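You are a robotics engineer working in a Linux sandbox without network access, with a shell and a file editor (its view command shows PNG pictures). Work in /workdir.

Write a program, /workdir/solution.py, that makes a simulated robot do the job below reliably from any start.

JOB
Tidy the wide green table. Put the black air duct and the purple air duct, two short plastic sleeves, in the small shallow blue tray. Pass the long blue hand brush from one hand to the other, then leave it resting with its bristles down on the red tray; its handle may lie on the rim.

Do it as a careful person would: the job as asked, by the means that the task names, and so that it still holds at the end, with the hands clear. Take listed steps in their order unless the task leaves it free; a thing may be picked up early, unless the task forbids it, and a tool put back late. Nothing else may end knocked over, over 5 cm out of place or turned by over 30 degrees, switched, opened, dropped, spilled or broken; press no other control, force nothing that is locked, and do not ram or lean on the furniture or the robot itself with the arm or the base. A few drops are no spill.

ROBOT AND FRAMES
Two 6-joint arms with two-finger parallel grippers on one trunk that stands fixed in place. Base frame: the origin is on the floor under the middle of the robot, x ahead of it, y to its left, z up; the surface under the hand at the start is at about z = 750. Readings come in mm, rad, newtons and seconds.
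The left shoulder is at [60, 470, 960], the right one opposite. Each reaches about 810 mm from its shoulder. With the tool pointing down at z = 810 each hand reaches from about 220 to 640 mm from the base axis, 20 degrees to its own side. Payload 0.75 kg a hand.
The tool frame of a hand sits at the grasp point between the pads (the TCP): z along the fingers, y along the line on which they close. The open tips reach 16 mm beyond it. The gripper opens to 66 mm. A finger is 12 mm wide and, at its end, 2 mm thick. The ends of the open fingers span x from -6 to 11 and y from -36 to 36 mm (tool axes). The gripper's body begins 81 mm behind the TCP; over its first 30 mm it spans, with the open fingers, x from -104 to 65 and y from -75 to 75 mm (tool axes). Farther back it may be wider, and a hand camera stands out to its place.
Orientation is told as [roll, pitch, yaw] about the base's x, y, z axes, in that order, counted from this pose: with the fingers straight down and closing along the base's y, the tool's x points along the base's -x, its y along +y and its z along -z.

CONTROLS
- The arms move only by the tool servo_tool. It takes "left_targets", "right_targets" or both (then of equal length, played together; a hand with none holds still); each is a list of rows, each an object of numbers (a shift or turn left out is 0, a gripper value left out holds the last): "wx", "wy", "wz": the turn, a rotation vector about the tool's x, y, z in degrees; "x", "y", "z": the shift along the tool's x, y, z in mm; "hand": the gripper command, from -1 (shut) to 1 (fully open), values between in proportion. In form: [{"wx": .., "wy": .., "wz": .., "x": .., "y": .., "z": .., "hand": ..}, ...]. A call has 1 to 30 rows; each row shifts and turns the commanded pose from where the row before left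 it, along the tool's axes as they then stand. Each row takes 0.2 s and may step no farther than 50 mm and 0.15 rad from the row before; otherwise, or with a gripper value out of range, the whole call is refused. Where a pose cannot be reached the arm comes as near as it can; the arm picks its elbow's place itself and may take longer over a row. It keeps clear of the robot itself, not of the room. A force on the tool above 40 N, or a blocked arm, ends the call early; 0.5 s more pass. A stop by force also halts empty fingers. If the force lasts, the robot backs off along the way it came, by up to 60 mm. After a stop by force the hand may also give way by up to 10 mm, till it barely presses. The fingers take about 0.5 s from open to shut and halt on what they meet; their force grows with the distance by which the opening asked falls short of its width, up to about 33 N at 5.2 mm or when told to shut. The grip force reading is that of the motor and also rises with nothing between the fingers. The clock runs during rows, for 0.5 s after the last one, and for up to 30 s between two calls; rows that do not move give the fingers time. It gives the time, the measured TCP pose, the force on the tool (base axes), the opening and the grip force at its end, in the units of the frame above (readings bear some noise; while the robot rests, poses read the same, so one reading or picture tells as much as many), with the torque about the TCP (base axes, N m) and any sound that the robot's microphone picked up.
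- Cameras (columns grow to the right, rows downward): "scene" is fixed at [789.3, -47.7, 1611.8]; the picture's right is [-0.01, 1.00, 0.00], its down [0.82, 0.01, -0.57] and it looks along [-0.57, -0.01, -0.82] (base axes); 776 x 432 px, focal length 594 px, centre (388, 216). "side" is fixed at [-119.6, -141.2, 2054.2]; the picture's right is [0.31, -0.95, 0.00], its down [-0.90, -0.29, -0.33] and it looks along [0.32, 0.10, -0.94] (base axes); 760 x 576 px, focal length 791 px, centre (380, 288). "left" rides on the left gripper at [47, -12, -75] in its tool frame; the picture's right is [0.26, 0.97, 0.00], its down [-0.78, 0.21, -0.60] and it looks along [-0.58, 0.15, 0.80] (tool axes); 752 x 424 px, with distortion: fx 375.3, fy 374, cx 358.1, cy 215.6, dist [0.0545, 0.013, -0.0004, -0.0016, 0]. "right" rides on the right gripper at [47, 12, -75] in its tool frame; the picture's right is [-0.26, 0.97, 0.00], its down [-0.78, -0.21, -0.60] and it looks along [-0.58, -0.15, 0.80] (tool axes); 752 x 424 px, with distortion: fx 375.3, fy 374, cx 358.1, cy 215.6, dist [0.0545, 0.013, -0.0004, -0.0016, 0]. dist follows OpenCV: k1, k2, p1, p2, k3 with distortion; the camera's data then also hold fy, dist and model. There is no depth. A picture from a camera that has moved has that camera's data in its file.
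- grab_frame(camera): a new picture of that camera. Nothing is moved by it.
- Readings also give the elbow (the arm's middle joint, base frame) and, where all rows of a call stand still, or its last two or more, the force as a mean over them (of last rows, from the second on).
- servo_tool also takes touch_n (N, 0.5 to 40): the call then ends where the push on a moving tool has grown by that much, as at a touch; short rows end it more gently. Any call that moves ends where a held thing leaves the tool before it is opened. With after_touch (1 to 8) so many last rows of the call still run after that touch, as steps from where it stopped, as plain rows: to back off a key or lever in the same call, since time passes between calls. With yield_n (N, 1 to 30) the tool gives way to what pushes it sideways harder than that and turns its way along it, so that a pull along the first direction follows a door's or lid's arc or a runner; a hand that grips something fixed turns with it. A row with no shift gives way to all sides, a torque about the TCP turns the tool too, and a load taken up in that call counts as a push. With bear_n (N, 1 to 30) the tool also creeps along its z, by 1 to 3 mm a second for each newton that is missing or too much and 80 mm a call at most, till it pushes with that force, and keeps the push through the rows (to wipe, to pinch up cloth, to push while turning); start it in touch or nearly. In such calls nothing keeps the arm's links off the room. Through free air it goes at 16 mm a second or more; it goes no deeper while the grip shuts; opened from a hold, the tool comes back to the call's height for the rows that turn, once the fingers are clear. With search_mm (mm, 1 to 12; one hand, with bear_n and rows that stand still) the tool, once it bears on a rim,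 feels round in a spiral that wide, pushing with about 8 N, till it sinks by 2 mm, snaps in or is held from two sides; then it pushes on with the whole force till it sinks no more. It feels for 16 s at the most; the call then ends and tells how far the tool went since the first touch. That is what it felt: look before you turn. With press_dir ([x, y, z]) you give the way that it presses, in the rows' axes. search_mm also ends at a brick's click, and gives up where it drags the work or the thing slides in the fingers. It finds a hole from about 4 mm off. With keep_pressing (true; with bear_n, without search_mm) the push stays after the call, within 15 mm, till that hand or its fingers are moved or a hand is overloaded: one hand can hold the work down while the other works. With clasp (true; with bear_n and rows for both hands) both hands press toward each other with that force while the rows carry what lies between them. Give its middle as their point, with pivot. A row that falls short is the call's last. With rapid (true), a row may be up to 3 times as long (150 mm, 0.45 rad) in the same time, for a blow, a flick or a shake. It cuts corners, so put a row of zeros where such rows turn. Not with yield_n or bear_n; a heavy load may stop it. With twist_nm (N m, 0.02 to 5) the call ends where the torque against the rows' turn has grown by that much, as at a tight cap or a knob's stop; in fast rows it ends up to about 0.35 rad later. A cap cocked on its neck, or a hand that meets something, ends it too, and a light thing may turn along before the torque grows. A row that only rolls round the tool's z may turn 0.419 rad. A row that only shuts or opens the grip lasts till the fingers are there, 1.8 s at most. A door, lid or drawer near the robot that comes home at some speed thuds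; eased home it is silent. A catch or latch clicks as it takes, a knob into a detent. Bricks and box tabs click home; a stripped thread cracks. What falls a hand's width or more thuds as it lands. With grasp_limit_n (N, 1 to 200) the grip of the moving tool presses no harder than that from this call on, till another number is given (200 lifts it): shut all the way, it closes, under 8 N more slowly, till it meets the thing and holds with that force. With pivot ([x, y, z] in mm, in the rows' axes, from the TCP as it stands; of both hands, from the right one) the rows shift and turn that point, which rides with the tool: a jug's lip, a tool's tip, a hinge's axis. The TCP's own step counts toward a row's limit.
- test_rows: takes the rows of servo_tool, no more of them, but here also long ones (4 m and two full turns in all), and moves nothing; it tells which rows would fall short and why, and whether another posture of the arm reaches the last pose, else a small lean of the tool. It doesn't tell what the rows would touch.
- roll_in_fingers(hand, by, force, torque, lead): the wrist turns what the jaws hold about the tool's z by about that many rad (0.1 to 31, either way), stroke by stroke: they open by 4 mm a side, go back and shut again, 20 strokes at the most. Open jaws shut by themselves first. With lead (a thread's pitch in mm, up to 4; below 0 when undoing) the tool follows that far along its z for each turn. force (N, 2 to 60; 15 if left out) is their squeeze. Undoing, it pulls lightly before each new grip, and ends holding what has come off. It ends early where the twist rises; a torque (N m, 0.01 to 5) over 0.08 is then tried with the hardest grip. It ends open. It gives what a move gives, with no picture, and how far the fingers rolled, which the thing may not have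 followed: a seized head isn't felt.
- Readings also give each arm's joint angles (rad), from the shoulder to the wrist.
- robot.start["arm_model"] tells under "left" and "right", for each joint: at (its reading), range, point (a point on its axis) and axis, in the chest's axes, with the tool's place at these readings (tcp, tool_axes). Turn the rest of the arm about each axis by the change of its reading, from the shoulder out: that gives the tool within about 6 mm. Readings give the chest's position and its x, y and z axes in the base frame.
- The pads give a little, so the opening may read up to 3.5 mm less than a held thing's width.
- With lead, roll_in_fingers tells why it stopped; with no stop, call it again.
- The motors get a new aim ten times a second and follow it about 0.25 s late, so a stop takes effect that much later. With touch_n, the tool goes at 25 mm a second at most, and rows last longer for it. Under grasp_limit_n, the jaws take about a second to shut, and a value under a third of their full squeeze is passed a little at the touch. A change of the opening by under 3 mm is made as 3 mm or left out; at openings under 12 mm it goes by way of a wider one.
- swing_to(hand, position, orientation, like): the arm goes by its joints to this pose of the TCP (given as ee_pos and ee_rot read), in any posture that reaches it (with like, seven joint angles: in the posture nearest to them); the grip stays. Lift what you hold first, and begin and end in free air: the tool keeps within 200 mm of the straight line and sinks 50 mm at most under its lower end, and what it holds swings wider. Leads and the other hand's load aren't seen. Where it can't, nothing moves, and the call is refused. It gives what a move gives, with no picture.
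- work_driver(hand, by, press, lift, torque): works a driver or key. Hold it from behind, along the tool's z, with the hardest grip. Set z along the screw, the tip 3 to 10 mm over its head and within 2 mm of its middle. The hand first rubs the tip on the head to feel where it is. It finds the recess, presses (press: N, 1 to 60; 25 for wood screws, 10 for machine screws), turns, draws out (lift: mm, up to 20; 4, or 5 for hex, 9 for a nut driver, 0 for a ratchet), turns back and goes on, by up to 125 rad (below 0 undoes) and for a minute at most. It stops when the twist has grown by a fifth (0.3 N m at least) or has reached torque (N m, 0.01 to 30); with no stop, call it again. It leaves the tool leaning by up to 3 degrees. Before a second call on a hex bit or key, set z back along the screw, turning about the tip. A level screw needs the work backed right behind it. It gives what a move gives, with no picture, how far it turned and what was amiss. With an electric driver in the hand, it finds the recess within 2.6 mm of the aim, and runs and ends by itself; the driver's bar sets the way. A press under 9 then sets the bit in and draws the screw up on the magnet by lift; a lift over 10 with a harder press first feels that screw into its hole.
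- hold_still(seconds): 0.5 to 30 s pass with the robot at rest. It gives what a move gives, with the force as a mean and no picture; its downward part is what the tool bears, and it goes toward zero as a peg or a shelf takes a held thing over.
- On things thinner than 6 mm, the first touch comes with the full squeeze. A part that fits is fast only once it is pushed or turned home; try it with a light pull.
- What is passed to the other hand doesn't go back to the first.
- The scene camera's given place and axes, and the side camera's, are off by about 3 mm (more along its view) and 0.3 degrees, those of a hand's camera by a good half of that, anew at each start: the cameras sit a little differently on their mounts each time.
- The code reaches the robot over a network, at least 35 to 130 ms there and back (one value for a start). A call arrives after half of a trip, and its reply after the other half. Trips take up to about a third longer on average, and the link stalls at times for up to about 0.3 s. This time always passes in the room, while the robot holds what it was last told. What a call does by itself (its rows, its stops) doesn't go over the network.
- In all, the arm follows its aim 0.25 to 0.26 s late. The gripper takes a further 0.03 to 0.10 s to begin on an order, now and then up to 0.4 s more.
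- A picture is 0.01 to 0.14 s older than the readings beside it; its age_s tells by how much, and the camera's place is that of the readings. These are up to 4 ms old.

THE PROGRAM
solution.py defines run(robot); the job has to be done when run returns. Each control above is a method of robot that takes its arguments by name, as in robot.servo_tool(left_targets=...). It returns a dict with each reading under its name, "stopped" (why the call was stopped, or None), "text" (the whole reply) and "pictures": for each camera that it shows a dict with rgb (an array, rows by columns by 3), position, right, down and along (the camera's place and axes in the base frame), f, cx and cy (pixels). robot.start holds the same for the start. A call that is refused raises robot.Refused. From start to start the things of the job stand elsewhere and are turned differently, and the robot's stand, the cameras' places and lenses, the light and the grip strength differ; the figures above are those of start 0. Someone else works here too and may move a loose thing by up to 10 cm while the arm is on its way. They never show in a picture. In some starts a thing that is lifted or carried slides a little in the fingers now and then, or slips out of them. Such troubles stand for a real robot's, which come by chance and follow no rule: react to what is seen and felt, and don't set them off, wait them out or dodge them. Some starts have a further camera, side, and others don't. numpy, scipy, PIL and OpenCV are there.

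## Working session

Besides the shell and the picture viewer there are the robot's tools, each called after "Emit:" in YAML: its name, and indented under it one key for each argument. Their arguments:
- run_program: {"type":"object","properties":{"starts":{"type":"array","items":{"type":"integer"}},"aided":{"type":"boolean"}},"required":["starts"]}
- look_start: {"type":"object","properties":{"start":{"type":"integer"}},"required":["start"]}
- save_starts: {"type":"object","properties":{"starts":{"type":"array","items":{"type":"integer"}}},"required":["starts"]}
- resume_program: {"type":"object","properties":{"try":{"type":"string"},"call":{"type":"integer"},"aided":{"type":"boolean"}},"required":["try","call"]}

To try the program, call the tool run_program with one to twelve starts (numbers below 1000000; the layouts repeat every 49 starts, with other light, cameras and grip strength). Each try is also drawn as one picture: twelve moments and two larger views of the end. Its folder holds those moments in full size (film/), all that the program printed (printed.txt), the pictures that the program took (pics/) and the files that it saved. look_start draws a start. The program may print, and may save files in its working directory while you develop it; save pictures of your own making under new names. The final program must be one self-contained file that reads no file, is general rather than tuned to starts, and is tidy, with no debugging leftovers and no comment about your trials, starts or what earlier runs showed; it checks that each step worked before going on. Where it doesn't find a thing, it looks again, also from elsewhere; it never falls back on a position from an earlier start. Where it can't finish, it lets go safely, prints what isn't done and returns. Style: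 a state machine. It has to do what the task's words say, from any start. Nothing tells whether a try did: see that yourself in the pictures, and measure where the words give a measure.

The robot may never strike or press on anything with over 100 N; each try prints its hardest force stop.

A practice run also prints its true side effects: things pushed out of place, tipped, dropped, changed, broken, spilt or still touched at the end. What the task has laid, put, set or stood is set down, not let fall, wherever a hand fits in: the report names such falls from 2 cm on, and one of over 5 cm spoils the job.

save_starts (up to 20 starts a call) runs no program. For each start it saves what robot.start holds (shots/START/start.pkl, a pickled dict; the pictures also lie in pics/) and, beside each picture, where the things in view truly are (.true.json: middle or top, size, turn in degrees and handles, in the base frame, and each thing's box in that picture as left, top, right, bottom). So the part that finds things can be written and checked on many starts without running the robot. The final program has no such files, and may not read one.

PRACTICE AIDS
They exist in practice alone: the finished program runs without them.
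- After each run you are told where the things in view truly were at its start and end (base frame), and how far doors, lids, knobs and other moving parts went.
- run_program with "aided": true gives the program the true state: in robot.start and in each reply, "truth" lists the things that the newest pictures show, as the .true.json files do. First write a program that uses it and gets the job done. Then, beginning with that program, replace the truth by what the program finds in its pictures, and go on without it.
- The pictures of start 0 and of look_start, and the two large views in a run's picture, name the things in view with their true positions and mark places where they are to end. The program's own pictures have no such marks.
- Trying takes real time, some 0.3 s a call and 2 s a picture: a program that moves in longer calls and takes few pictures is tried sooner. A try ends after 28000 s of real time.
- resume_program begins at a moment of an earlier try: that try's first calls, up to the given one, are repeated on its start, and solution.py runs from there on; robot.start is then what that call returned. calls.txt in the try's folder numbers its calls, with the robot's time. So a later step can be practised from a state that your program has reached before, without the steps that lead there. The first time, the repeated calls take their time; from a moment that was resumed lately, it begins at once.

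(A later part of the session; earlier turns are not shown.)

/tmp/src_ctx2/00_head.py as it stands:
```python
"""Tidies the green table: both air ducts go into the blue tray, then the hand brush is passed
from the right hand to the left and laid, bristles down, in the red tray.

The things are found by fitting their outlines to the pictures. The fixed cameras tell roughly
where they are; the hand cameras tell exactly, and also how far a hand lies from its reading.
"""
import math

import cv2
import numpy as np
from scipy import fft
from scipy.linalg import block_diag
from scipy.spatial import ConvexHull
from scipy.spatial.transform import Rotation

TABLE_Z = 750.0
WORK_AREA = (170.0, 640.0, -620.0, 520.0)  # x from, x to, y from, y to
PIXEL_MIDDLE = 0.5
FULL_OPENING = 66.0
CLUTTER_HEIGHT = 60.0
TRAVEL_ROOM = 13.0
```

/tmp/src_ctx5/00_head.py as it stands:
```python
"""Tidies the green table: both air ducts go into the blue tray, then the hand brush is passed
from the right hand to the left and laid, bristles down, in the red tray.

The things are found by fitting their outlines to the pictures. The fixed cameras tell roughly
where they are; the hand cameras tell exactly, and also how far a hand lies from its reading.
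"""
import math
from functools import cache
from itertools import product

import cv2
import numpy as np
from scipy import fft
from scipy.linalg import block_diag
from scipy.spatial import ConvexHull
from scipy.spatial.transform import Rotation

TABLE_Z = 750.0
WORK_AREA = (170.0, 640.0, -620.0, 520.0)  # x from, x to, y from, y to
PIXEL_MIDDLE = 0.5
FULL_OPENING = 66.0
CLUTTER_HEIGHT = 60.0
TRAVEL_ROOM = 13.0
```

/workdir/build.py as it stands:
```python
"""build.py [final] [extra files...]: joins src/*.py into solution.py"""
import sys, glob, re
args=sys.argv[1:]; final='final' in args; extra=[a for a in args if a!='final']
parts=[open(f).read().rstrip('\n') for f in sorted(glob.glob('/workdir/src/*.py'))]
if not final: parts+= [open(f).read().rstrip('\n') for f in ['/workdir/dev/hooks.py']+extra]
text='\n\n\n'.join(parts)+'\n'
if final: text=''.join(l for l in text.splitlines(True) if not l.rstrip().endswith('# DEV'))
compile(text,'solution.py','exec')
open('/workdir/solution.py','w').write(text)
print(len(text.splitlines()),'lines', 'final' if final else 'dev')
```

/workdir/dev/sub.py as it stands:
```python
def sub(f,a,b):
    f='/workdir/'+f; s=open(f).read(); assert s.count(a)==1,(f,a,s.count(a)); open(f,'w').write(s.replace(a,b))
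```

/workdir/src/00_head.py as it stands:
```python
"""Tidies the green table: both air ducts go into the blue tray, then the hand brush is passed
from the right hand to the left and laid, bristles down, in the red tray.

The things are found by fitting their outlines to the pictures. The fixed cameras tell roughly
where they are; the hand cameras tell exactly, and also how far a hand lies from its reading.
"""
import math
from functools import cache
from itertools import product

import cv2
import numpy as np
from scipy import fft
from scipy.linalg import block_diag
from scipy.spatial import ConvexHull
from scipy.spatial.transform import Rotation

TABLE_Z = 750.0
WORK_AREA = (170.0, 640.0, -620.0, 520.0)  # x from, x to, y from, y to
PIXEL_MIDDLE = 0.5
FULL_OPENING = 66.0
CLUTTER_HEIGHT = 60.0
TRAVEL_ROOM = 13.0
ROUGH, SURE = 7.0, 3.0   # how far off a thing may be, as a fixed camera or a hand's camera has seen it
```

```bash
cd /workdir; for s in 16 18 20 27 30; do echo "--- $s"; awk '/dropping/{f=1} f' runs/023_start$s/log.txt | grep -E "dropping|seek|plans|pic [0-9]+  [lr]|TRAY" | sed -E 's/sk\[[^]]*\]\[[^]]*\]//; s/(red|blu|pur|blak)e\[[^ ]*//g; s/  +/ /g' | cut -c1-130 | head -${N:-17}; done;  cat /tmp/d0.txt /tmp/d1.txt | sort -n | cut -c1-260
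```

```text
--- 16
[ 18 27.7] STOP dropping brush present [398,-31,946]
[ 27 38.6] seek [420,-110,750] m1.272 brue[1,-3,2]p17r-85(p3t78) z [-9,-5,1] 150/163/163 c0.64
[ 27 38.6] seek [415,-110,750] m1.246 brue[0,-1,-0]p17r-86(p3t78) z [-9,-5,1] 150/163/163 c0.63
[ 27 38.6] seek [440,-150,750] m1.268 brue[-0,-1,1]p16r-84(p3t78) z [-9,-5,1] 150/161/161 c0.66
[ 27 38.6] seek [430,-145,750] m1.018 brue[0,-2,0]p17r-86(p3t78) z [-9,-5,1] 98/129/129 c0.56
[ 27 38.6] seek [450,-165,750] m1.000 brue[-0,-2,1]p17r-86(p3t78) z [-9,-5,1] 97/128/128 c0.57
[ 27 38.6] seek [440,275,750] m0.000 brue[-9,415,-14]p1r1(p3t78) z [0,-0,10] 42/63/102 c0.57
[ 30 52.2] seek [435,-135,750] m1.794 brue[1,0,-1]p16r-83(p3t78) z [-9,-5,1] 76/89/97 c0.74
[ 30 52.2] seek [430,-135,750] m1.595 brue[1,0,3]p17r-81(p3t78) z [-9,-5,2] 80/96/100 c0.68
[ 30 52.2] seek [455,-175,750] m1.571 brue[0,0,0]p16r-80(p3t78) z [-9,-5,2] 83/98/101 c0.67
[ 30 52.2] seek [443,-152,750] m1.733 brue[1,0,-1]p16r-89(p3t78) z [-9,-5,0] 47/57/60 c0.58
[ 30 52.2] pic 9 r[472,-191,1016] brue[3,-3,-3]p18r-86(p3t78)48/62
[ 30 52.2] plans left:50.4 55r43Nr15;
[ 30 52.2] plans right:inf None;
[ 30 52.2] plans left:inf None;
[ 30 52.2] plans right:inf None;
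[ 33 86.3] pic 10 l[299,-85,885] brue[6,-5,0]p16r-83(p3t78)36/42
--- 18
[ 18 28.9] STOP dropping brush present [327,-70,944]
[ 19 28.9] TRAY red reject tray [13,0,0]
[ 27 39.7] seek [270,-120,750] m0.226 brue[14,-121,15]p3r-105(p-22t124) z [10,0,-3] 40/156/164 c0.18
[ 27 39.7] seek [270,-100,750] m0.279 brue[76,-6,78]p26r142(p-22t124) z [7,1,-7] 76/124/127 c0.35
[ 27 39.7] seek [270,-80,750] m0.270 brue[60,-3,61]p19r140(p-22t124) z [7,1,-7] 69/127/128 c0.38
[ 27 39.7] seek [230,-90,750] m0.718 brue[9,3,19]p3r156(p-22t124) z [4,0,-9] 98/125/125 c0.48
[ 27 39.7] seek [225,-85,750] m0.691 brue[9,3,20]p4r158(p-22t124) z [4,1,-9] 96/126/126 c0.47
[ 27 39.7] seek [225,-50,750] m0.664 brue[9,2,20]p4r157(p-22t124) z [4,1,-9] 97/126/126 c0.47
[ 30 51.1] seek [220,-130,750] m0.857 brue[1,3,9]p0r110(p-22t124) z [9,0,-3] 89/116/118 c0.50
[ 30 51.1] seek [220,-90,750] m0.739 brue[8,1,20]p3r159(p-22t124) z [4,0,-9] 81/119/120 c0.45
[ 30 51.1] seek [220,-85,750] m0.870 brue[1,3,8]p1r115(p-22t124) z [9,0,-4] 102/117/119 c0.54
[ 30 51.1] seek [213,-106,750] m0.993 brue[8,1,19]p3r157(p-22t124) z [4,0,-9] 83/119/120 c0.45
[ 30 51.1] pic 9 r[225,-139,993] brue[8,1,19]p3r157(p-22t124)83/118
[ 30 51.1] plans left:inf None;
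[ 30 51.1] plans right:inf None;
[ 30 51.1] plans left:inf None;
[ 30 51.1] plans right:inf None;
--- 20
[ 19 34.1] STOP dropping brush present [348,-20,909]
[ 20 34.1] TRAY blue tray [-4,34,0]
[ 20 34.1] TRAY red reject tray [1,-5,0]
[ 28 44.7] seek [350,100,750] m2.006 brue[-0,2,-0]p1r-0(p0t0) z [-0,-0,10] 146/147/165 c0.87
[ 28 44.7] seek [345,50,750] m1.998 brue[0,2,-0]p0r-2(p0t0) z [-0,-0,10] 146/147/165 c0.86
[ 28 44.7] seek [350,60,750] m1.956 brue[1,2,1]p0r-3(p0t0) z [-1,-0,10] 145/147/164 c0.84
[ 28 44.7] seek [350,100,750] m1.836 brue[1,0,1]p2r-1(p0t0) z [-0,-0,10] 163/164/164 c0.76
[ 28 44.7] seek [345,75,750] m1.825 brue[1,0,-1]p2r0(p0t0) z [0,-0,10] 164/165/165 c0.78
[ 28 44.7] seek [345,60,750] m1.823 brue[1,0,2]p2r-1(p0t0) z [-0,-0,10] 163/164/164 c0.77
[ 31 55.0] seek [350,105,750] m3.057 brue[1,0,0]p1r0(p0t0) z [0,-0,10] 125/131/132 c0.85
[ 31 55.0] seek [350,105,750] m2.998 brue[1,0,0]p1r0(p0t0) z [0,-0,10] 125/131/132 c0.85
[ 31 55.0] seek [345,65,750] m2.899 brue[1,1,1]p1r-1(p0t0) z [-0,-0,10] 124/130/130 c0.84
[ 31 55.0] seek [349,102,750] m2.923 brue[1,1,1]p1r-1(p0t0) z [-0,-0,10] 124/130/130 c0.85
[ 31 55.0] pic 9 l[309,94,1012] brue[1,-1,-1]p1r1(p0t0)130/132
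[ 31 55.0] plans left:3.0 6r22F;
[ 31 55.0] plans right:inf None;
[ 33 71.9] pic 10 l[347,82,913] brue[5,3,-2]p-1r1(p0t0)102/105
--- 27
[ 22 34.2] STOP dropping brush present [332,-147,899]
[ 31 46.5] pic 15 r[379,-104,904] brue[-10,-9,14]p-12r1(p-13t13)25/44
[ 35 51.3] pic 19 l[394,123,909] brue[-6,2,-0]p-13r2(p-12t13)110/111
[ 38 54.3] pic 20 l[386,63,882] brue[-5,2,-0]p-13r3(p-13t13)105/106
[ 40 55.8] pic 21 l[392,49,875] brue[-5,2,-0]p-13r3(p-13t13)76/78
[ 42 57.4] pic 22 l[389,28,862] brue[-4,7,-1]p-14r3(p-13t13)42/44
[ 49 68.1] pic 23 l[389,35,857] brue[-4,7,-1]p-14r3(p-14t14)27/27
[ 53 71.9] STOP dropping brush lay [389,-26,920]
[ 62 81.9] seek [345,-140,750] m1.522 brue[-11,2,-4]p18r-87(p1t90) z [-10,-1,0] 127/130/130 c0.84
[ 62 81.9] seek [340,-120,750] m1.479 brue[-10,2,-4]p18r-87(p1t90) z [-10,-1,1] 127/130/130 c0.84
[ 62 81.9] seek [325,-100,750] m1.438 brue[-11,2,-5]p19r-88(p1t90) z [-10,-1,0] 127/129/129 c0.84
[ 62 81.9] seek [355,-135,750] m1.074 brue[-8,3,-4]p20r-91(p1t90) z [-10,-1,-0] 129/157/158 c0.63
[ 62 81.9] seek [230,270,750] m0.000 brue[-154,404,-21]p-0r-0(p1t90) z [-0,-0,10] 43/68/107 c0.54
[ 62 81.9] seek [350,-115,750] m1.028 brue[-8,2,-6]p19r-87(p1t90) z [-10,-1,1] 134/159/159 c0.61
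[ 65 92.0] seek [355,-115,750] m0.860 brue[-7,3,-5]p19r-91(p1t90) z [-10,-1,-0] 96/135/135 c0.42
[ 65 92.0] seek [355,-115,750] m0.852 brue[-7,3,-5]p19r-91(p1t90) z [-10,-1,-0] 96/135/135 c0.42
[ 65 92.0] seek [350,-75,750] m0.862 brue[-8,3,-3]p20r-89(p1t90) z [-10,-1,0] 91/141/141 c0.43
--- 30
[ 18 32.4] STOP dropping brush present [344,-60,904]
[ 27 46.2] seek [325,-110,750] m0.211 brue[7,-127,7]p-0r-163(p-28t177) z [3,0,-10] 44/118/124 c0.24
[ 27 46.2] seek [330,-130,750] m0.304 brue[44,-5,61]p30r129(p-28t177) z [8,0,-5] 93/163/166 c0.39
[ 27 46.2] seek [330,-90,750] m0.255 brue[48,-8,65]p30r130(p-28t177) z [8,0,-6] 94/163/166 c0.37
[ 27 46.2] seek [390,245,750] m0.000 brue[100,348,14]p-0r0(p-28t177) z [-0,0,10] 35/118/162 c0.20
[ 27 46.2] seek [400,200,750] m0.000 brue[111,300,14]p-0r-0(p-28t177) z [-0,-0,10] 29/114/162 c0.19
[ 27 46.2] seek [300,-95,750] m0.605 brue[-5,-6,8]p-2r163(p-28t177) z [3,-0,-10] 88/125/127 c0.46
[ 30 55.6] seek [290,-125,750] m0.560 brue[-3,-7,8]p3r170(p-28t177) z [2,1,-10] 63/99/102 c0.43
[ 30 55.6] seek [290,-85,750] m0.584 brue[-3,-4,8]p1r170(p-28t177) z [2,0,-10] 68/100/102 c0.48
[ 30 55.6] seek [290,-125,750] m0.556 brue[-3,-7,8]p3r170(p-28t177) z [2,1,-10] 63/99/102 c0.43
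[ 30 55.6] seek [287,-107,750] m0.682 brue[-3,-5,8]p2r171(p-28t177) z [2,0,-10] 66/99/102 c0.44
[ 30 55.6] pic 9 r[295,-144,1012] brue[-3,-4,8]p2r171(p-28t177)68/99
[ 30 55.6] plans left:inf None;
[ 30 55.6] plans right:inf None;
[ 30 55.6] plans left:inf None;
[ 30 55.6] plans right:inf None;
[ 33 82.5] seek [330,-120,750] m0.301 brue[47,-0,63]p31r131(p-28t177) z [8,0,-6] 92/163/166 c0.37
81 L32 ok 63s appr <black duct[216,72]> pick stow veri D appr pick CLEAR[22,0,45] shif(r41r30Nr-30) appr pick pres(r-56f0F) take lay(l55r43N) {'pick:platform': 0}
87 L38 ok 39s D D appr <red tray[474,-258]> pick shif(r-15r11N) appr pick pres(l-77f40F) take lay(r6r22F) {}
88 L39 ok 43s D D appr <brush[312,-270]> pick shif(r41r30N) appr pick pres(r-56f10F) take lay(l55r43N) {}
89 L40 ok 21s D appr <blue tray[262,148]> pick stow veri appr pick pres(l41r30Nr15) CLEAR[0,0,60] take lay(r-56f30F) {'pick:hand-red t': -4, 'pick:platform': 0, 'pres:platform': 1}
130 L32 ok 123s appr pick stow <blue tray[371,195]> veri D appr pick CLEAR[22,0,45] shif(r41r30Nr-30) appr pick pres(r-56f0F) take lay(l55r43N) {'pick:platform': 0}
136 L38 ok 61s D D appr pick shif(r-15r11N) appr pick pres(l-76f50N) take lay(r-14r22F) <red tray[480,-252]> {}
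138 L40 ok 17s D D appr <red tray[339,-163]> pick pres(l49r38Nr15) CLEAR[11,11,30] take lay(r-56f20F) {'pick:hand-red t': -4, 'pick:platform': 1}
145 L47 ok 17s D D appr <brush[207,-231]> pick CLEAR[32,32,45] pres(r41r30Nr-30) take lay(l-97f40F) {'pick:platform': -1}
```

```bash
cd /workdir; python3 - <<'EOF'
import sys; sys.path.insert(0,'/workdir/dev')
from sub import sub
sub('src/00_head.py', "from the right hand to the left and laid", "from one hand to the other and laid")
EOF
python3 build.py final; python3 -c "
print([l+49*k for l,k in zip([42,43,44,45,46,47,48,34,32,40,25,38],range(40,60))])"
```

```text
1979 lines final
[2002, 2052, 2102, 2152, 2202, 2252, 2302, 2337, 2384, 2441, 2475, 2537]
```

Emit:
run_program:
  starts: [2002,2052,2102,2152,2202,2252,2302,2337,2384,2441,2475,2537]

```text
start 2002: the program ran to its end; ended at 138 s after 115 calls; force stops 0; side effects: none; picture: runs/024_start2002/film.png
truly, at the start (base frame, mm): air duct middle [455.0, 76.0, 763.0], turned -139.0 degrees; blue tray middle [377.0, 227.0, 764.0], turned 148.0 degrees; air duct middle [341.0, -6.0, 763.0], turned 26.0 degrees; hand brush middle [268.0, -270.0, 789.0], turned 95.0 degrees; red reject tray middle [425.0, -200.0, 785.0], turned -90.0 degrees; trim ring middle [550.0, -309.0, 816.0], turned -90.0 degrees; fan power button middle [526.0, 195.0, 773.0], slid to -0.0 (shut 0.0, open 2.0); battery cell middle [545.0, 147.0, 768.0], turned -90.0 degrees; air duct middle [550.0, -306.0, 799.0], turned -90.0 degrees; impeller middle [550.0, -306.0, 797.0], turned -90.0 degrees; fan housing middle [545.0, 190.0, 774.0], turned -90.0 degrees; fan housing middle [539.0, -70.0, 774.0], turned -95.0 degrees; fan power button middle [531.0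, -356.0, 773.0], slid to -0.0 (shut 0.0, open 2.0); hand fan middle [550.0, -361.0, 774.0], turned -90.0 degrees; motor shaft middle [622.0, -5.0, 780.0], turned to 0.0 degrees (shut 0.0, open 360.0); impeller middle [605.0, -160.0, 757.0], turned -90.0 degrees
truly, at the end (base frame, mm): air duct middle [400.0, 210.0, 767.0], turned 175.0 degrees; blue tray middle [373.0, 228.0, 764.0], turned 148.0 degrees; air duct middle [344.0, 243.0, 767.0], turned 9.0 degrees; hand brush middle [426.0, -247.0, 803.0], turned 90.0 degrees; red reject tray middle [425.0, -200.0, 785.0], turned -90.0 degrees; trim ring middle [550.0, -309.0, 816.0], turned -90.0 degrees; fan power button middle [531.0, -356.0, 773.0], slid to -0.0 (shut 0.0, open 2.0); handle cover middle [550.0, -397.0, 781.0], turned -90.0 degrees; air duct middle [550.0, -306.0, 799.0], turned -90.0 degrees; impeller middle [550.0, -306.0, 797.0], turned -90.0 degrees; hand fan middle [550.0, -361.0, 774.0], turned -90.0 degrees; handle cover middle [548.0, 336.0, 760.0], turned -6.0 degrees; handle cover middle [554.0, 338.0, 757.0], turned 7.0 degrees; handle cover middle [548.0, 338.0, 751.0], turned 4.0 degrees; fan power button middle [625.0, -356.0, 773.0], slid to -0.0 (shut 0.0, open 2.0); fan housing middle [545.0, 190.0, 774.0], turned -90.0 degrees
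truly, parts that move: fan power button slides from 0 (shut) to 2 (open) mm: -0 at the start, -0 to -0 on the way, -0 at the end; motor shaft turns from 0 (shut) to 360 (open) degrees: 0 at the start, 0 to 0 on the way, 0 at the end; cell spring slides from 0 (shut) to 3 (open) mm: -0 at the start, -0 to -0 on the way, -0 at the end
The job is done.

start 2052: the program ran to its end; ended at 157 s after 130 calls; force stops 0; side effects: none; picture: runs/024_start2052/film.png
truly, at the start (base frame, mm): air duct middle [391.0, 100.0, 763.0], turned -45.0 degrees; blue tray middle [390.0, 266.0, 764.0], turned 57.0 degrees; air duct middle [474.0, 69.0, 763.0], turned 97.0 degrees; hand brush middle [282.0, -89.0, 789.0], turned -99.0 degrees; red reject tray middle [425.0, -200.0, 785.0], turned -90.0 degrees; fan power button middle [526.0, 195.0, 773.0], slid to -0.0 (shut 0.0, open 2.0); fan housing middle [545.0, 191.0, 774.0], turned -90.0 degrees; motor lead middle [573.0, 261.0, 789.0]; battery cell middle [545.0, 147.0, 768.0], turned -90.0 degrees; handle cover middle [548.0, 336.0, 760.0], turned -6.0 degrees; impeller middle [622.0, 255.0, 789.0], turned -90.0 degrees; handle cover middle [551.0, 336.0, 754.0], turned -3.0 degrees; handle cover middle [554.0, 338.0, 757.0], turned 7.0 degrees; handle cover middle [548.0, 338.0, 751.0], turned 4.0 degrees; motor core middle [622.0, 255.0, 764.0], turned -90.0 degrees; air duct middle [620.0, 150.0, 763.0], turned -90.0 degrees
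truly, at the end (base frame, mm): air duct middle [408.0, 292.0, 767.0], turned 8.0 degrees; blue tray middle [391.0, 265.0, 764.0], turned 57.0 degrees; air duct middle [374.0, 236.0, 767.0], turned 79.0 degrees; hand brush middle [422.0, -148.0, 803.0], turned -89.0 degrees; red reject tray middle [425.0, -200.0, 785.0], turned -90.0 degrees; trim ring middle [550.0, -308.0, 816.0], turned -90.0 degrees; fan power button middle [531.0, -356.0, 773.0], slid to -0.0 (shut 0.0, open 2.0); handle cover middle [550.0, -397.0, 781.0], turned -90.0 degrees; air duct middle [550.0, -306.0, 799.0], turned -90.0 degrees; impeller middle [550.0, -306.0, 797.0], turned -90.0 degrees; hand fan middle [550.0, -360.0, 774.0], turned -90.0 degrees; handle cover middle [548.0, 336.0, 760.0], turned -6.0 degrees; handle cover middle [554.0, 338.0, 757.0], turned 7.0 degrees; handle cover middle [548.0, 338.0, 751.0], turned 4.0 degrees; handle cover middle [551.0, 336.0, 754.0], turned -3.0 degrees; fan power button middle [625.0, -356.0, 773.0], slid to -0.0 (shut 0.0, open 2.0)
truly, parts that move: fan power button slides from 0 (shut) to 2 (open) mm: -0 at the start, -0 to -0 on the way, -0 at the end; motor shaft turns from 0 (shut) to 360 (open) degrees: 0 at the start, 0 to 0 on the way, 0 at the end; cell spring slides from 0 (shut) to 3 (open) mm: 1.3 at the start, 1.3 to 1.3 on the way, 1.3 at the end
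The job is done.

start 2102: the program ran to its end; ended at 157 s after 121 calls; force stops 0; side effects: none; picture: runs/024_start2102/film.png
truly, at the start (base frame, mm): air duct middle [289.0, 57.0, 763.0], turned -82.0 degrees; blue tray middle [305.0, 212.0, 764.0], turned -48.0 degrees; air duct middle [465.0, 98.0, 763.0], turned 2.0 degrees; hand brush middle [252.0, -318.0, 789.0], turned 94.0 degrees; red reject tray middle [425.0, -250.0, 785.0], turned -90.0 degrees; fan power button middle [520.0, -115.0, 773.0], slid to -0.0 (shut 0.0, open 2.0); fan power button middle [526.0, 145.0, 773.0], slid to -0.0 (shut 0.0, open 2.0); trim ring middle [550.0, -359.0, 816.0], turned -90.0 degrees; fan housing middle [539.0, -120.0, 774.0], turned -95.0 degrees; fan housing middle [545.0, 140.0, 774.0], turned -90.0 degrees; battery cell middle [545.0, 97.0, 768.0], turned -90.0 degrees; air duct middle [550.0, -356.0, 799.0], turned -90.0 degrees; impeller middle [550.0, -356.0, 797.0], turned -90.0 degrees; motor lead middle [574.0, 211.0, 789.0]; impeller middle [605.0, -210.0, 757.0], turned -90.0 degrees; hand fan middle [550.0, -411.0, 774.0], turned -90.0 degrees
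truly, at the end (base frame, mm): air duct middle [327.0, 187.0, 767.0], turned -113.0 degrees; blue tray middle [305.0, 212.0, 764.0], turned -48.0 degrees; air duct middle [283.0, 235.0, 767.0], turned -120.0 degrees; hand brush middle [393.0, -183.0, 804.0], turned -65.0 degrees; red reject tray middle [428.0, -249.0, 785.0], turned -91.0 degrees; trim ring middle [550.0, -359.0, 816.0], turned -90.0 degrees; air duct middle [550.0, -356.0, 799.0], turned -90.0 degrees; fan power button middle [531.0, -406.0, 773.0], slid to -0.0 (shut 0.0, open 2.0); impeller middle [550.0, -356.0, 797.0], turned -90.0 degrees; handle cover middle [550.0, -447.0, 781.0], turned -90.0 degrees; hand fan middle [550.0, -411.0, 774.0], turned -90.0 degrees; handle cover middle [548.0, 286.0, 760.0], turned -6.0 degrees; handle cover middle [554.0, 288.0, 757.0], turned 7.0 degrees; handle cover middle [548.0, 288.0, 751.0], turned 4.0 degrees; handle cover middle [551.0, 286.0, 754.0], turned -3.0 degrees; trim ring middle [645.0, -358.0, 816.0], turned -90.0 degrees
truly, parts that move: fan power button slides from 0 (shut) to 2 (open) mm: -0 at the start, -0 to -0 on the way, -0 at the end; cell spring slides from 0 (shut) to 3 (open) mm: 1.3 at the start, 1.3 to 1.3 on the way, 1.3 at the end; motor shaft turns from 0 (shut) to 360 (open) degrees: 0 at the start, 0 to 0 on the way, 0 at the end
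The job is done.

start 2152: the program ran to its end; ended at 177 s after 138 calls; force stops 0; side effects: none; picture: runs/024_start2152/film.png
truly, at the start (base frame, mm): air duct middle [280.0, 159.0, 763.0], turned 170.0 degrees; blue tray middle [327.0, 303.0, 764.0], turned -15.0 degrees; air duct middle [400.0, 69.0, 763.0], turned 133.0 degrees; hand brush middle [310.0, -89.0, 789.0], turned -90.0 degrees; red reject tray middle [425.0, -150.0, 785.0], turned -90.0 degrees; fan power button middle [526.0, 245.0, 773.0], slid to -0.0 (shut 0.0, open 2.0); fan housing middle [545.0, 240.0, 774.0], turned -90.0 degrees; battery cell middle [545.0, 197.0, 768.0], turned -90.0 degrees; fan power button middle [520.0, -15.0, 773.0], slid to -0.0 (shut 0.0, open 2.0); handle cover middle [548.0, 386.0, 760.0], turned -6.0 degrees; impeller middle [622.0, 305.0, 789.0], turned -90.0 degrees; handle cover middle [551.0, 386.0, 754.0], turned -3.0 degrees; handle cover middle [554.0, 388.0, 757.0], turned 7.0 degrees; handle cover middle [548.0, 388.0, 751.0], turned 4.0 degrees; fan housing middle [539.0, -20.0, 774.0], turned -95.0 degrees; air duct middle [620.0, 200.0, 763.0], turned -90.0 degrees
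truly, at the end (base frame, mm): air duct middle [356.0, 293.0, 767.0], turned 155.0 degrees; blue tray middle [327.0, 303.0, 764.0], turned -15.0 degrees; air duct middle [295.0, 309.0, 767.0], turned 41.0 degrees; hand brush middle [425.0, -104.0, 803.0], turned -90.0 degrees; red reject tray middle [425.0, -151.0, 785.0], turned -90.0 degrees; handle cover middle [550.0, -347.0, 781.0], turned -90.0 degrees; fan power button middle [531.0, -306.0, 773.0], slid to -0.0 (shut 0.0, open 2.0); handle cover middle [548.0, 386.0, 760.0], turned -6.0 degrees; trim ring middle [550.0, -259.0, 816.0], turned -90.0 degrees; handle cover middle [554.0, 388.0, 757.0], turned 7.0 degrees; handle cover middle [551.0, 386.0, 754.0], turned -3.0 degrees; handle cover middle [548.0, 388.0, 751.0], turned 4.0 degrees; hand fan middle [550.0, -311.0, 774.0], turned -90.0 degrees; air duct middle [550.0, -256.0, 799.0], turned -90.0 degrees; impeller middle [550.0, -256.0, 797.0], turned -90.0 degrees; fan housing middle [545.0, 240.0, 774.0], turned -90.0 degrees
truly, parts that move: fan power button slides from 0 (shut) to 2 (open) mm: -0 at the start, -0 to -0 on the way, -0 at the end; cell spring slides from 0 (shut) to 3 (open) mm: 1.3 at the start, -0 to 1.3 on the way, -0 at the end; motor shaft turns from 0 (shut) to 360 (open) degrees: 0 at the start, 0 to 0 on the way, 0 at the end
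The job is done.

start 2202: the program ran to its end; ended at 163 s after 126 calls; force stops 0; side effects: none; picture: runs/024_start2202/film.png
truly, at the start (base frame, mm): air duct middle [329.0, 118.0, 763.0], turned 64.0 degrees; blue tray middle [298.0, 304.0, 764.0], turned -57.0 degrees; air duct middle [446.0, 122.0, 763.0], turned 39.0 degrees; hand brush middle [275.0, -111.0, 789.0], turned -97.0 degrees; red reject tray middle [425.0, -150.0, 785.0], turned -90.0 degrees; fan power button middle [526.0, 245.0, 773.0], slid to -0.0 (shut 0.0, open 2.0); fan housing middle [545.0, 240.0, 774.0], turned -90.0 degrees; battery cell middle [545.0, 197.0, 768.0], turned -90.0 degrees; motor lead middle [574.0, 311.0, 789.0]; impeller middle [622.0, 305.0, 789.0], turned -90.0 degrees; handle cover middle [548.0, 386.0, 760.0], turned -6.0 degrees; air duct middle [620.0, 200.0, 763.0], turned -90.0 degrees; handle cover middle [551.0, 386.0, 754.0], turned -3.0 degrees; handle cover middle [554.0, 388.0, 757.0], turned 7.0 degrees; handle cover middle [548.0, 388.0, 751.0], turned 4.0 degrees; motor core middle [622.0, 305.0, 764.0], turned -90.0 degrees
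truly, at the end (base frame, mm): air duct middle [316.0, 278.0, 767.0], turned 128.0 degrees; blue tray middle [298.0, 305.0, 764.0], turned -57.0 degrees; air duct middle [275.0, 337.0, 767.0], turned -92.0 degrees; hand brush middle [424.0, -111.0, 802.0], turned -89.0 degrees; red reject tray middle [425.0, -150.0, 785.0], turned -90.0 degrees; handle cover middle [550.0, -347.0, 781.0], turned -90.0 degrees; fan power button middle [531.0, -306.0, 773.0], slid to -0.0 (shut 0.0, open 2.0); trim ring middle [550.0, -259.0, 816.0], turned -90.0 degrees; hand fan middle [550.0, -311.0, 774.0], turned -90.0 degrees; handle cover middle [548.0, 386.0, 760.0], turned -6.0 degrees; air duct middle [550.0, -256.0, 799.0], turned -90.0 degrees; impeller middle [550.0, -256.0, 797.0], turned -90.0 degrees; handle cover middle [554.0, 388.0, 757.0], turned 7.0 degrees; handle cover middle [551.0, 386.0, 754.0], turned -3.0 degrees; handle cover middle [548.0, 388.0, 751.0], turned 4.0 degrees; motor lead middle [574.0, 311.0, 789.0]
truly, parts that move: fan power button slides from 0 (shut) to 2 (open) mm: -0 at the start, -0 to -0 on the way, -0 at the end; cell spring slides from 0 (shut) to 3 (open) mm: -0 at the start, -0 to 1.3 on the way, -0 at the end; motor shaft turns from 0 (shut) to 360 (open) degrees: 0 at the start, 0 to 0 on the way, 0 at the end
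The job is done.

start 2252: the program ran to its end; ended at 154 s after 124 calls; force stops 0; side effects: none; picture: runs/024_start2252/film.png
truly, at the start (base frame, mm): air duct middle [241.0, 174.0, 763.0], turned 133.0 degrees; blue tray middle [353.0, 264.0, 764.0], turned -91.0 degrees; air duct middle [347.0, 30.0, 763.0], turned -8.0 degrees; hand brush middle [235.0, -285.0, 789.0], turned 96.0 degrees; red reject tray middle [375.0, -200.0, 785.0], turned -90.0 degrees; fan power button middle [476.0, 195.0, 773.0], slid to -0.0 (shut 0.0, open 2.0); fan housing middle [495.0, 190.0, 774.0], turned -90.0 degrees; trim ring middle [500.0, -308.0, 816.0], turned -90.0 degrees; motor lead middle [524.0, 261.0, 789.0]; battery cell middle [495.0, 147.0, 768.0], turned -90.0 degrees; air duct middle [500.0, -306.0, 799.0], turned -90.0 degrees; impeller middle [500.0, -306.0, 797.0], turned -90.0 degrees; cell spring middle [483.0, -146.0, 764.0], slid to -0.0 (shut 0.0, open 3.0); fan power button middle [470.0, -65.0, 773.0], slid to -0.0 (shut 0.0, open 2.0); motor core middle [500.0, -303.0, 772.0], turned -90.0 degrees; fan housing middle [489.0, -70.0, 774.0], turned -95.0 degrees
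truly, at the end (base frame, mm): air duct middle [353.0, 297.0, 767.0], turned 118.0 degrees; blue tray middle [353.0, 264.0, 764.0], turned -91.0 degrees; air duct middle [353.0, 231.0, 767.0], turned 20.0 degrees; hand brush middle [363.0, -235.0, 802.0], turned 98.0 degrees; red reject tray middle [373.0, -199.0, 785.0], turned -89.0 degrees; trim ring middle [500.0, -308.0, 816.0], turned -90.0 degrees; handle cover middle [500.0, -397.0, 781.0], turned -90.0 degrees; fan power button middle [481.0, -356.0, 773.0], slid to -0.0 (shut 0.0, open 2.0); air duct middle [500.0, -306.0, 799.0], turned -90.0 degrees; impeller middle [500.0, -306.0, 797.0], turned -90.0 degrees; hand fan middle [500.0, -361.0, 774.0], turned -90.0 degrees; handle cover middle [498.0, 336.0, 760.0], turned -6.0 degrees; handle cover middle [504.0, 338.0, 757.0], turned 7.0 degrees; handle cover middle [501.0, 336.0, 754.0], turned -3.0 degrees; handle cover middle [498.0, 338.0, 751.0], turned 4.0 degrees; trim ring middle [595.0, -308.0, 816.0], turned -90.0 degrees
truly, parts that move: fan power button slides from 0 (shut) to 2 (open) mm: -0 at the start, -0 to -0 on the way, -0 at the end; cell spring slides from 0 (shut) to 3 (open) mm: -0 at the start, -0 to 1.3 on the way, -0 at the end; motor shaft turns from 0 (shut) to 360 (open) degrees: 0 at the start, 0 to 0 on the way, 0 at the end
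The job is done.

start 2302: the program ran to its end; ended at 137 s after 122 calls; force stops 0; side effects: none; picture: runs/024_start2302/film.png
truly, at the start (base frame, mm): air duct middle [397.0, 61.0, 763.0], turned -18.0 degrees; blue tray middle [383.0, 289.0, 764.0], turned 154.0 degrees; air duct middle [475.0, 72.0, 763.0], turned 157.0 degrees; hand brush middle [313.0, -105.0, 789.0], turned -87.0 degrees; red reject tray middle [475.0, -200.0, 785.0], turned -90.0 degrees; cell spring middle [583.0, -146.0, 764.0], slid to -0.0 (shut 0.0, open 3.0); trim ring middle [600.0, -308.0, 816.0], turned -90.0 degrees; air duct middle [600.0, -306.0, 799.0], turned -90.0 degrees; impeller middle [600.0, -306.0, 797.0], turned -90.0 degrees; fan housing middle [589.0, -70.0, 774.0], turned -95.0 degrees; fan power button middle [581.0, -356.0, 773.0], slid to -0.0 (shut 0.0, open 2.0); hand fan middle [600.0, -360.0, 774.0], turned -90.0 degrees; impeller middle [655.0, -160.0, 757.0], turned -90.0 degrees; fan power button middle [576.0, 195.0, 773.0], slid to -0.0 (shut 0.0, open 2.0); handle cover middle [600.0, -397.0, 781.0], turned -90.0 degrees; trim ring middle [695.0, -308.0, 816.0], turned -90.0 degrees
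truly, at the end (base frame, mm): air duct middle [408.0, 273.0, 767.0], turned -42.0 degrees; blue tray middle [382.0, 290.0, 764.0], turned 153.0 degrees; air duct middle [349.0, 305.0, 767.0], turned 56.0 degrees; hand brush middle [477.0, -152.0, 803.0], turned -90.0 degrees; red reject tray middle [475.0, -200.0, 785.0], turned -90.0 degrees; fan power button middle [581.0, -356.0, 773.0], slid to -0.0 (shut 0.0, open 2.0); trim ring middle [600.0, -308.0, 816.0], turned -90.0 degrees; handle cover middle [600.0, -397.0, 781.0], turned -90.0 degrees; air duct middle [600.0, -306.0, 799.0], turned -90.0 degrees; impeller middle [600.0, -306.0, 797.0], turned -90.0 degrees; hand fan middle [600.0, -360.0, 774.0], turned -90.0 degrees; handle cover middle [598.0, 336.0, 760.0], turned -6.0 degrees; handle cover middle [598.0, 338.0, 751.0], turned 4.0 degrees; handle cover middle [604.0, 338.0, 757.0], turned 7.0 degrees; fan housing middle [595.0, 191.0, 774.0], turned -90.0 degrees; fan power button middle [675.0, -356.0, 773.0], slid to -0.0 (shut 0.0, open 2.0)
truly, parts that move: cell spring slides from 0 (shut) to 3 (open) mm: -0 at the start, -0 to 1.3 on the way, -0 at the end; fan power button slides from 0 (shut) to 2 (open) mm: -0 at the start, -0 to -0 on the way, -0 at the end; motor shaft turns from 0 (shut) to 360 (open) degrees: 0 at the start, 0 to 0 on the way, 0 at the end
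The job is done.

start 2337: the program ran to its end; ended at 153 s after 132 calls; force stops 0; side effects: none; picture: runs/024_start2337/film.png
truly, at the start (base frame, mm): air duct middle [219.0, 107.0, 763.0], turned -118.0 degrees; blue tray middle [322.0, 248.0, 764.0], turned 158.0 degrees; air duct middle [352.0, 104.0, 763.0], turned -76.0 degrees; hand brush middle [246.0, -156.0, 789.0], turned -85.0 degrees; red reject tray middle [375.0, -200.0, 785.0], turned -90.0 degrees; fan power button middle [470.0, -65.0, 773.0], slid to -0.0 (shut 0.0, open 2.0); fan housing middle [489.0, -70.0, 774.0], turned -95.0 degrees; fan power button middle [476.0, 195.0, 773.0], slid to -0.0 (shut 0.0, open 2.0); battery cell middle [495.0, 147.0, 768.0], turned -90.0 degrees; fan housing middle [495.0, 190.0, 774.0], turned -90.0 degrees; trim ring middle [500.0, -308.0, 816.0], turned -90.0 degrees; air duct middle [500.0, -306.0, 799.0], turned -90.0 degrees; impeller middle [500.0, -306.0, 797.0], turned -90.0 degrees; impeller middle [555.0, -160.0, 757.0], turned -90.0 degrees; motor shaft middle [572.0, -5.0, 780.0], turned to 0.0 degrees (shut 0.0, open 360.0); impeller middle [572.0, 255.0, 789.0], turned -90.0 degrees
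truly, at the end (base frame, mm): air duct middle [291.0, 260.0, 767.0], turned 131.0 degrees; blue tray middle [321.0, 248.0, 764.0], turned 158.0 degrees; air duct middle [348.0, 236.0, 767.0], turned -98.0 degrees; hand brush middle [378.0, -155.0, 803.0], turned -92.0 degrees; red reject tray middle [375.0, -200.0, 785.0], turned -90.0 degrees; trim ring middle [500.0, -308.0, 816.0], turned -90.0 degrees; fan power button middle [481.0, -356.0, 773.0], slid to -0.0 (shut 0.0, open 2.0); handle cover middle [500.0, -397.0, 781.0], turned -90.0 degrees; air duct middle [500.0, -306.0, 799.0], turned -90.0 degrees; impeller middle [500.0, -306.0, 797.0], turned -90.0 degrees; hand fan middle [500.0, -361.0, 774.0], turned -90.0 degrees; motor core middle [500.0, -303.0, 772.0], turned -90.0 degrees; handle cover middle [498.0, 336.0, 760.0], turned -6.0 degrees; handle cover middle [504.0, 338.0, 757.0], turned 7.0 degrees; handle cover middle [501.0, 336.0, 754.0], turned -3.0 degrees; handle cover middle [498.0, 338.0, 751.0], turned 4.0 degrees
truly, parts that move: fan power button slides from 0 (shut) to 2 (open) mm: -0 at the start, -0 to -0 on the way, -0 at the end; motor shaft turns from 0 (shut) to 360 (open) degrees: 0 at the start, 0 to 0 on the way, 0 at the end; cell spring slides from 0 (shut) to 3 (open) mm: 1.3 at the start, -0 to 1.3 on the way, -0 at the end
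The job is done.

start 2384: the program ran to its end; ended at 197 s after 123 calls; force stops 0; side effects: none; picture: runs/024_start2384/film.png
truly, at the start (base frame, mm): air duct middle [284.0, 70.0, 763.0], turned -14.0 degrees; blue tray middle [323.0, 171.0, 764.0], turned -172.0 degrees; air duct middle [327.0, -65.0, 763.0], turned -118.0 degrees; hand brush middle [212.0, -273.0, 789.0], turned 86.0 degrees; red reject tray middle [375.0, -250.0, 785.0], turned -90.0 degrees; fan power button middle [476.0, 145.0, 773.0], slid to -0.0 (shut 0.0, open 2.0); battery cell middle [495.0, 97.0, 768.0], turned -90.0 degrees; fan housing middle [495.0, 140.0, 774.0], turned -90.0 degrees; cell spring middle [495.0, 63.0, 763.0], slid to 1.3 (shut 0.0, open 3.0); motor lead middle [524.0, 211.0, 789.0]; trim ring middle [500.0, -358.0, 816.0], turned -90.0 degrees; air duct middle [570.0, 100.0, 763.0], turned -90.0 degrees; impeller middle [572.0, 205.0, 789.0], turned -90.0 degrees; fan housing middle [489.0, -120.0, 774.0], turned -95.0 degrees; air duct middle [500.0, -356.0, 799.0], turned -90.0 degrees; impeller middle [500.0, -356.0, 797.0], turned -90.0 degrees
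truly, at the end (base frame, mm): air duct middle [290.0, 166.0, 767.0], turned 41.0 degrees; blue tray middle [324.0, 170.0, 764.0], turned -172.0 degrees; air duct middle [357.0, 172.0, 767.0], turned -125.0 degrees; hand brush middle [380.0, -204.0, 803.0], turned -90.0 degrees; red reject tray middle [375.0, -250.0, 785.0], turned -90.0 degrees; trim ring middle [500.0, -358.0, 816.0], turned -90.0 degrees; air duct middle [500.0, -356.0, 799.0], turned -90.0 degrees; impeller middle [500.0, -356.0, 797.0], turned -90.0 degrees; fan power button middle [481.0, -406.0, 773.0], slid to -0.0 (shut 0.0, open 2.0); handle cover middle [500.0, -447.0, 781.0], turned -90.0 degrees; hand fan middle [500.0, -411.0, 774.0], turned -90.0 degrees; motor core middle [500.0, -353.0, 772.0], turned -90.0 degrees; handle cover middle [498.0, 286.0, 760.0], turned -6.0 degrees; handle cover middle [504.0, 288.0, 757.0], turned 7.0 degrees; handle cover middle [498.0, 288.0, 751.0], turned 4.0 degrees; handle cover middle [501.0, 286.0, 754.0], turned -3.0 degrees
truly, parts that move: fan power button slides from 0 (shut) to 2 (open) mm: -0 at the start, -0 to -0 on the way, -0 at the end; cell spring slides from 0 (shut) to 3 (open) mm: 1.3 at the start, -0 to 1.3 on the way, -0 at the end; motor shaft turns from 0 (shut) to 360 (open) degrees: 0 at the start, 0 to 0 on the way, 0 at the end
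The job is done.

start 2441: the program ran to its end; ended at 226 s after 158 calls; force stops 0; side effects: none; picture: runs/024_start2441/film.png
truly, at the start (base frame, mm): air duct middle [216.0, 78.0, 763.0], turned -71.0 degrees; blue tray middle [335.0, 211.0, 764.0], turned 89.0 degrees; air duct middle [361.0, 73.0, 763.0], turned 67.0 degrees; hand brush middle [210.0, -139.0, 789.0], turned -90.0 degrees; red reject tray middle [325.0, -200.0, 785.0], turned -90.0 degrees; trim ring middle [450.0, -308.0, 816.0], turned -90.0 degrees; fan power button middle [426.0, 195.0, 773.0], slid to -0.0 (shut 0.0, open 2.0); battery cell middle [445.0, 147.0, 768.0], turned -90.0 degrees; air duct middle [450.0, -306.0, 799.0], turned -90.0 degrees; impeller middle [450.0, -306.0, 797.0], turned -90.0 degrees; cell spring middle [445.0, 113.0, 763.0], slid to 1.3 (shut 0.0, open 3.0); fan housing middle [445.0, 190.0, 774.0], turned -90.0 degrees; cell spring middle [433.0, -146.0, 764.0], slid to -0.0 (shut 0.0, open 3.0); motor core middle [450.0, -303.0, 772.0], turned -90.0 degrees; fan power button middle [420.0, -65.0, 773.0], slid to -0.0 (shut 0.0, open 2.0); trim ring middle [545.0, -308.0, 816.0], turned -90.0 degrees
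truly, at the end (base frame, mm): air duct middle [336.0, 177.0, 767.0], turned -38.0 degrees; blue tray middle [335.0, 211.0, 764.0], turned 90.0 degrees; air duct middle [337.0, 242.0, 767.0], turned 142.0 degrees; hand brush middle [327.0, -244.0, 802.0], turned 87.0 degrees; red reject tray middle [330.0, -208.0, 785.0], turned -92.0 degrees; trim ring middle [450.0, -308.0, 816.0], turned -90.0 degrees; handle cover middle [450.0, -397.0, 781.0], turned -90.0 degrees; fan power button middle [431.0, -356.0, 773.0], slid to -0.0 (shut 0.0, open 2.0); air duct middle [450.0, -306.0, 799.0], turned -90.0 degrees; impeller middle [450.0, -306.0, 797.0], turned -90.0 degrees; hand fan middle [450.0, -361.0, 774.0], turned -90.0 degrees; handle cover middle [448.0, 336.0, 760.0], turned -6.0 degrees; handle cover middle [454.0, 338.0, 757.0], turned 7.0 degrees; handle cover middle [451.0, 336.0, 754.0], turned -3.0 degrees; handle cover middle [448.0, 338.0, 751.0], turned 4.0 degrees; trim ring middle [545.0, -308.0, 816.0], turned -90.0 degrees
truly, parts that move: fan power button slides from 0 (shut) to 2 (open) mm: -0 at the start, -0 to -0 on the way, -0 at the end; cell spring slides from 0 (shut) to 3 (open) mm: 1.3 at the start, -0 to 1.3 on the way, -0 at the end; motor shaft turns from 0 (shut) to 360 (open) degrees: 0 at the start, 0 to 0 on the way, 0 at the end
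The job is done.

start 2475: the program ran to its end; ended at 157 s after 126 calls; force stops 0; side effects: none; picture: runs/024_start2475/film.png
truly, at the start (base frame, mm): air duct middle [268.0, 261.0, 763.0], turned 9.0 degrees; blue tray middle [380.0, 280.0, 764.0], turned -90.0 degrees; air duct middle [279.0, 140.0, 763.0], turned -153.0 degrees; hand brush middle [260.0, -89.0, 789.0], turned -90.0 degrees; red reject tray middle [375.0, -150.0, 785.0], turned -90.0 degrees; fan power button middle [470.0, -15.0, 773.0], slid to -0.0 (shut 0.0, open 2.0); fan housing middle [489.0, -20.0, 774.0], turned -95.0 degrees; motor shaft middle [572.0, 45.0, 780.0], turned to 0.0 degrees (shut 0.0, open 360.0); impeller middle [555.0, -110.0, 757.0], turned -90.0 degrees; motor core middle [572.0, 45.0, 764.0], turned -90.0 degrees; trim ring middle [500.0, -258.0, 816.0], turned -90.0 degrees; air duct middle [592.0, -35.0, 763.0], turned -90.0 degrees; air duct middle [500.0, -256.0, 799.0], turned -90.0 degrees; impeller middle [500.0, -256.0, 797.0], turned -90.0 degrees; battery cell middle [495.0, 197.0, 768.0], turned -90.0 degrees; fan power button middle [476.0, 245.0, 773.0], slid to -0.0 (shut 0.0, open 2.0)
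truly, at the end (base frame, mm): air duct middle [380.0, 318.0, 767.0], turned 84.0 degrees; blue tray middle [379.0, 284.0, 764.0], turned -90.0 degrees; air duct middle [378.0, 251.0, 767.0], turned 117.0 degrees; hand brush middle [378.0, -104.0, 803.0], turned -89.0 degrees; red reject tray middle [378.0, -153.0, 785.0], turned -91.0 degrees; handle cover middle [500.0, -347.0, 781.0], turned -90.0 degrees; fan power button middle [481.0, -306.0, 773.0], slid to -0.0 (shut 0.0, open 2.0); handle cover middle [498.0, 386.0, 760.0], turned -6.0 degrees; trim ring middle [500.0, -258.0, 816.0], turned -90.0 degrees; handle cover middle [504.0, 388.0, 757.0], turned 7.0 degrees; handle cover middle [498.0, 388.0, 751.0], turned 4.0 degrees; hand fan middle [500.0, -311.0, 774.0], turned -90.0 degrees; air duct middle [500.0, -256.0, 799.0], turned -90.0 degrees; impeller middle [500.0, -256.0, 797.0], turned -90.0 degrees; fan housing middle [495.0, 240.0, 774.0], turned -90.0 degrees; impeller middle [572.0, 305.0, 789.0], turned -90.0 degrees
truly, parts that move: fan power button slides from 0 (shut) to 2 (open) mm: -0 at the start, -0 to -0 on the way, -0 at the end; motor shaft turns from 0 (shut) to 360 (open) degrees: 0 at the start, 0 to 0 on the way, 0 at the end; cell spring slides from 0 (shut) to 3 (open) mm: 1.3 at the start, -0 to 1.3 on the way, -0 at the end
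The job is done.

start 2537: the program ran to its end; ended at 161 s after 91 calls; force stops 0; side effects: none; picture: runs/024_start2537/film.png
truly, at the start (base frame, mm): air duct middle [329.0, 4.0, 763.0], turned 129.0 degrees; blue tray middle [399.0, 139.0, 764.0], turned 176.0 degrees; air duct middle [431.0, -17.0, 763.0], turned 41.0 degrees; hand brush middle [339.0, -319.0, 789.0], turned 83.0 degrees; red reject tray middle [475.0, -300.0, 785.0], turned -90.0 degrees; fan power button middle [576.0, 95.0, 773.0], slid to -0.0 (shut 0.0, open 2.0); fan housing middle [595.0, 90.0, 774.0], turned -90.0 degrees; battery cell middle [595.0, 47.0, 768.0], turned -90.0 degrees; motor lead middle [624.0, 161.0, 789.0]; fan power button middle [570.0, -165.0, 773.0], slid to -0.0 (shut 0.0, open 2.0); handle cover middle [598.0, 236.0, 760.0], turned -6.0 degrees; handle cover middle [601.0, 236.0, 754.0], turned -3.0 degrees; handle cover middle [598.0, 238.0, 751.0], turned 4.0 degrees; handle cover middle [604.0, 238.0, 757.0], turned 7.0 degrees; fan housing middle [589.0, -170.0, 774.0], turned -95.0 degrees; air duct middle [670.0, 50.0, 763.0], turned -90.0 degrees
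truly, at the end (base frame, mm): air duct middle [432.0, 135.0, 767.0], turned 108.0 degrees; blue tray middle [400.0, 139.0, 764.0], turned 176.0 degrees; air duct middle [369.0, 139.0, 767.0], turned -39.0 degrees; hand brush middle [334.0, -319.0, 789.0], turned 82.0 degrees; red reject tray middle [475.0, -300.0, 785.0], turned -90.0 degrees; trim ring middle [600.0, -409.0, 816.0], turned -90.0 degrees; air duct middle [600.0, -406.0, 799.0], turned -90.0 degrees; impeller middle [600.0, -406.0, 797.0], turned -90.0 degrees; fan power button middle [581.0, -456.0, 773.0], slid to -0.0 (shut 0.0, open 2.0); hand fan middle [600.0, -461.0, 774.0], turned -90.0 degrees; handle cover middle [600.0, -497.0, 781.0], turned -90.0 degrees; cell spring middle [583.0, -246.0, 764.0], slid to -0.0 (shut 0.0, open 3.0); handle cover middle [598.0, 236.0, 760.0], turned -6.0 degrees; handle cover middle [598.0, 238.0, 751.0], turned 4.0 degrees; handle cover middle [604.0, 238.0, 757.0], turned 7.0 degrees; handle cover middle [601.0, 236.0, 754.0], turned -3.0 degrees
truly, parts that move: fan power button slides from 0 (shut) to 2 (open) mm: -0 at the start, -0 to -0 on the way, -0 at the end; cell spring slides from 0 (shut) to 3 (open) mm: -0 at the start, -0 to 1.3 on the way, -0 at the end; motor shaft turns from 0 (shut) to 360 (open) degrees: 0 at the start, 0 to 0 on the way, 0 at the end
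Not done: brush
```

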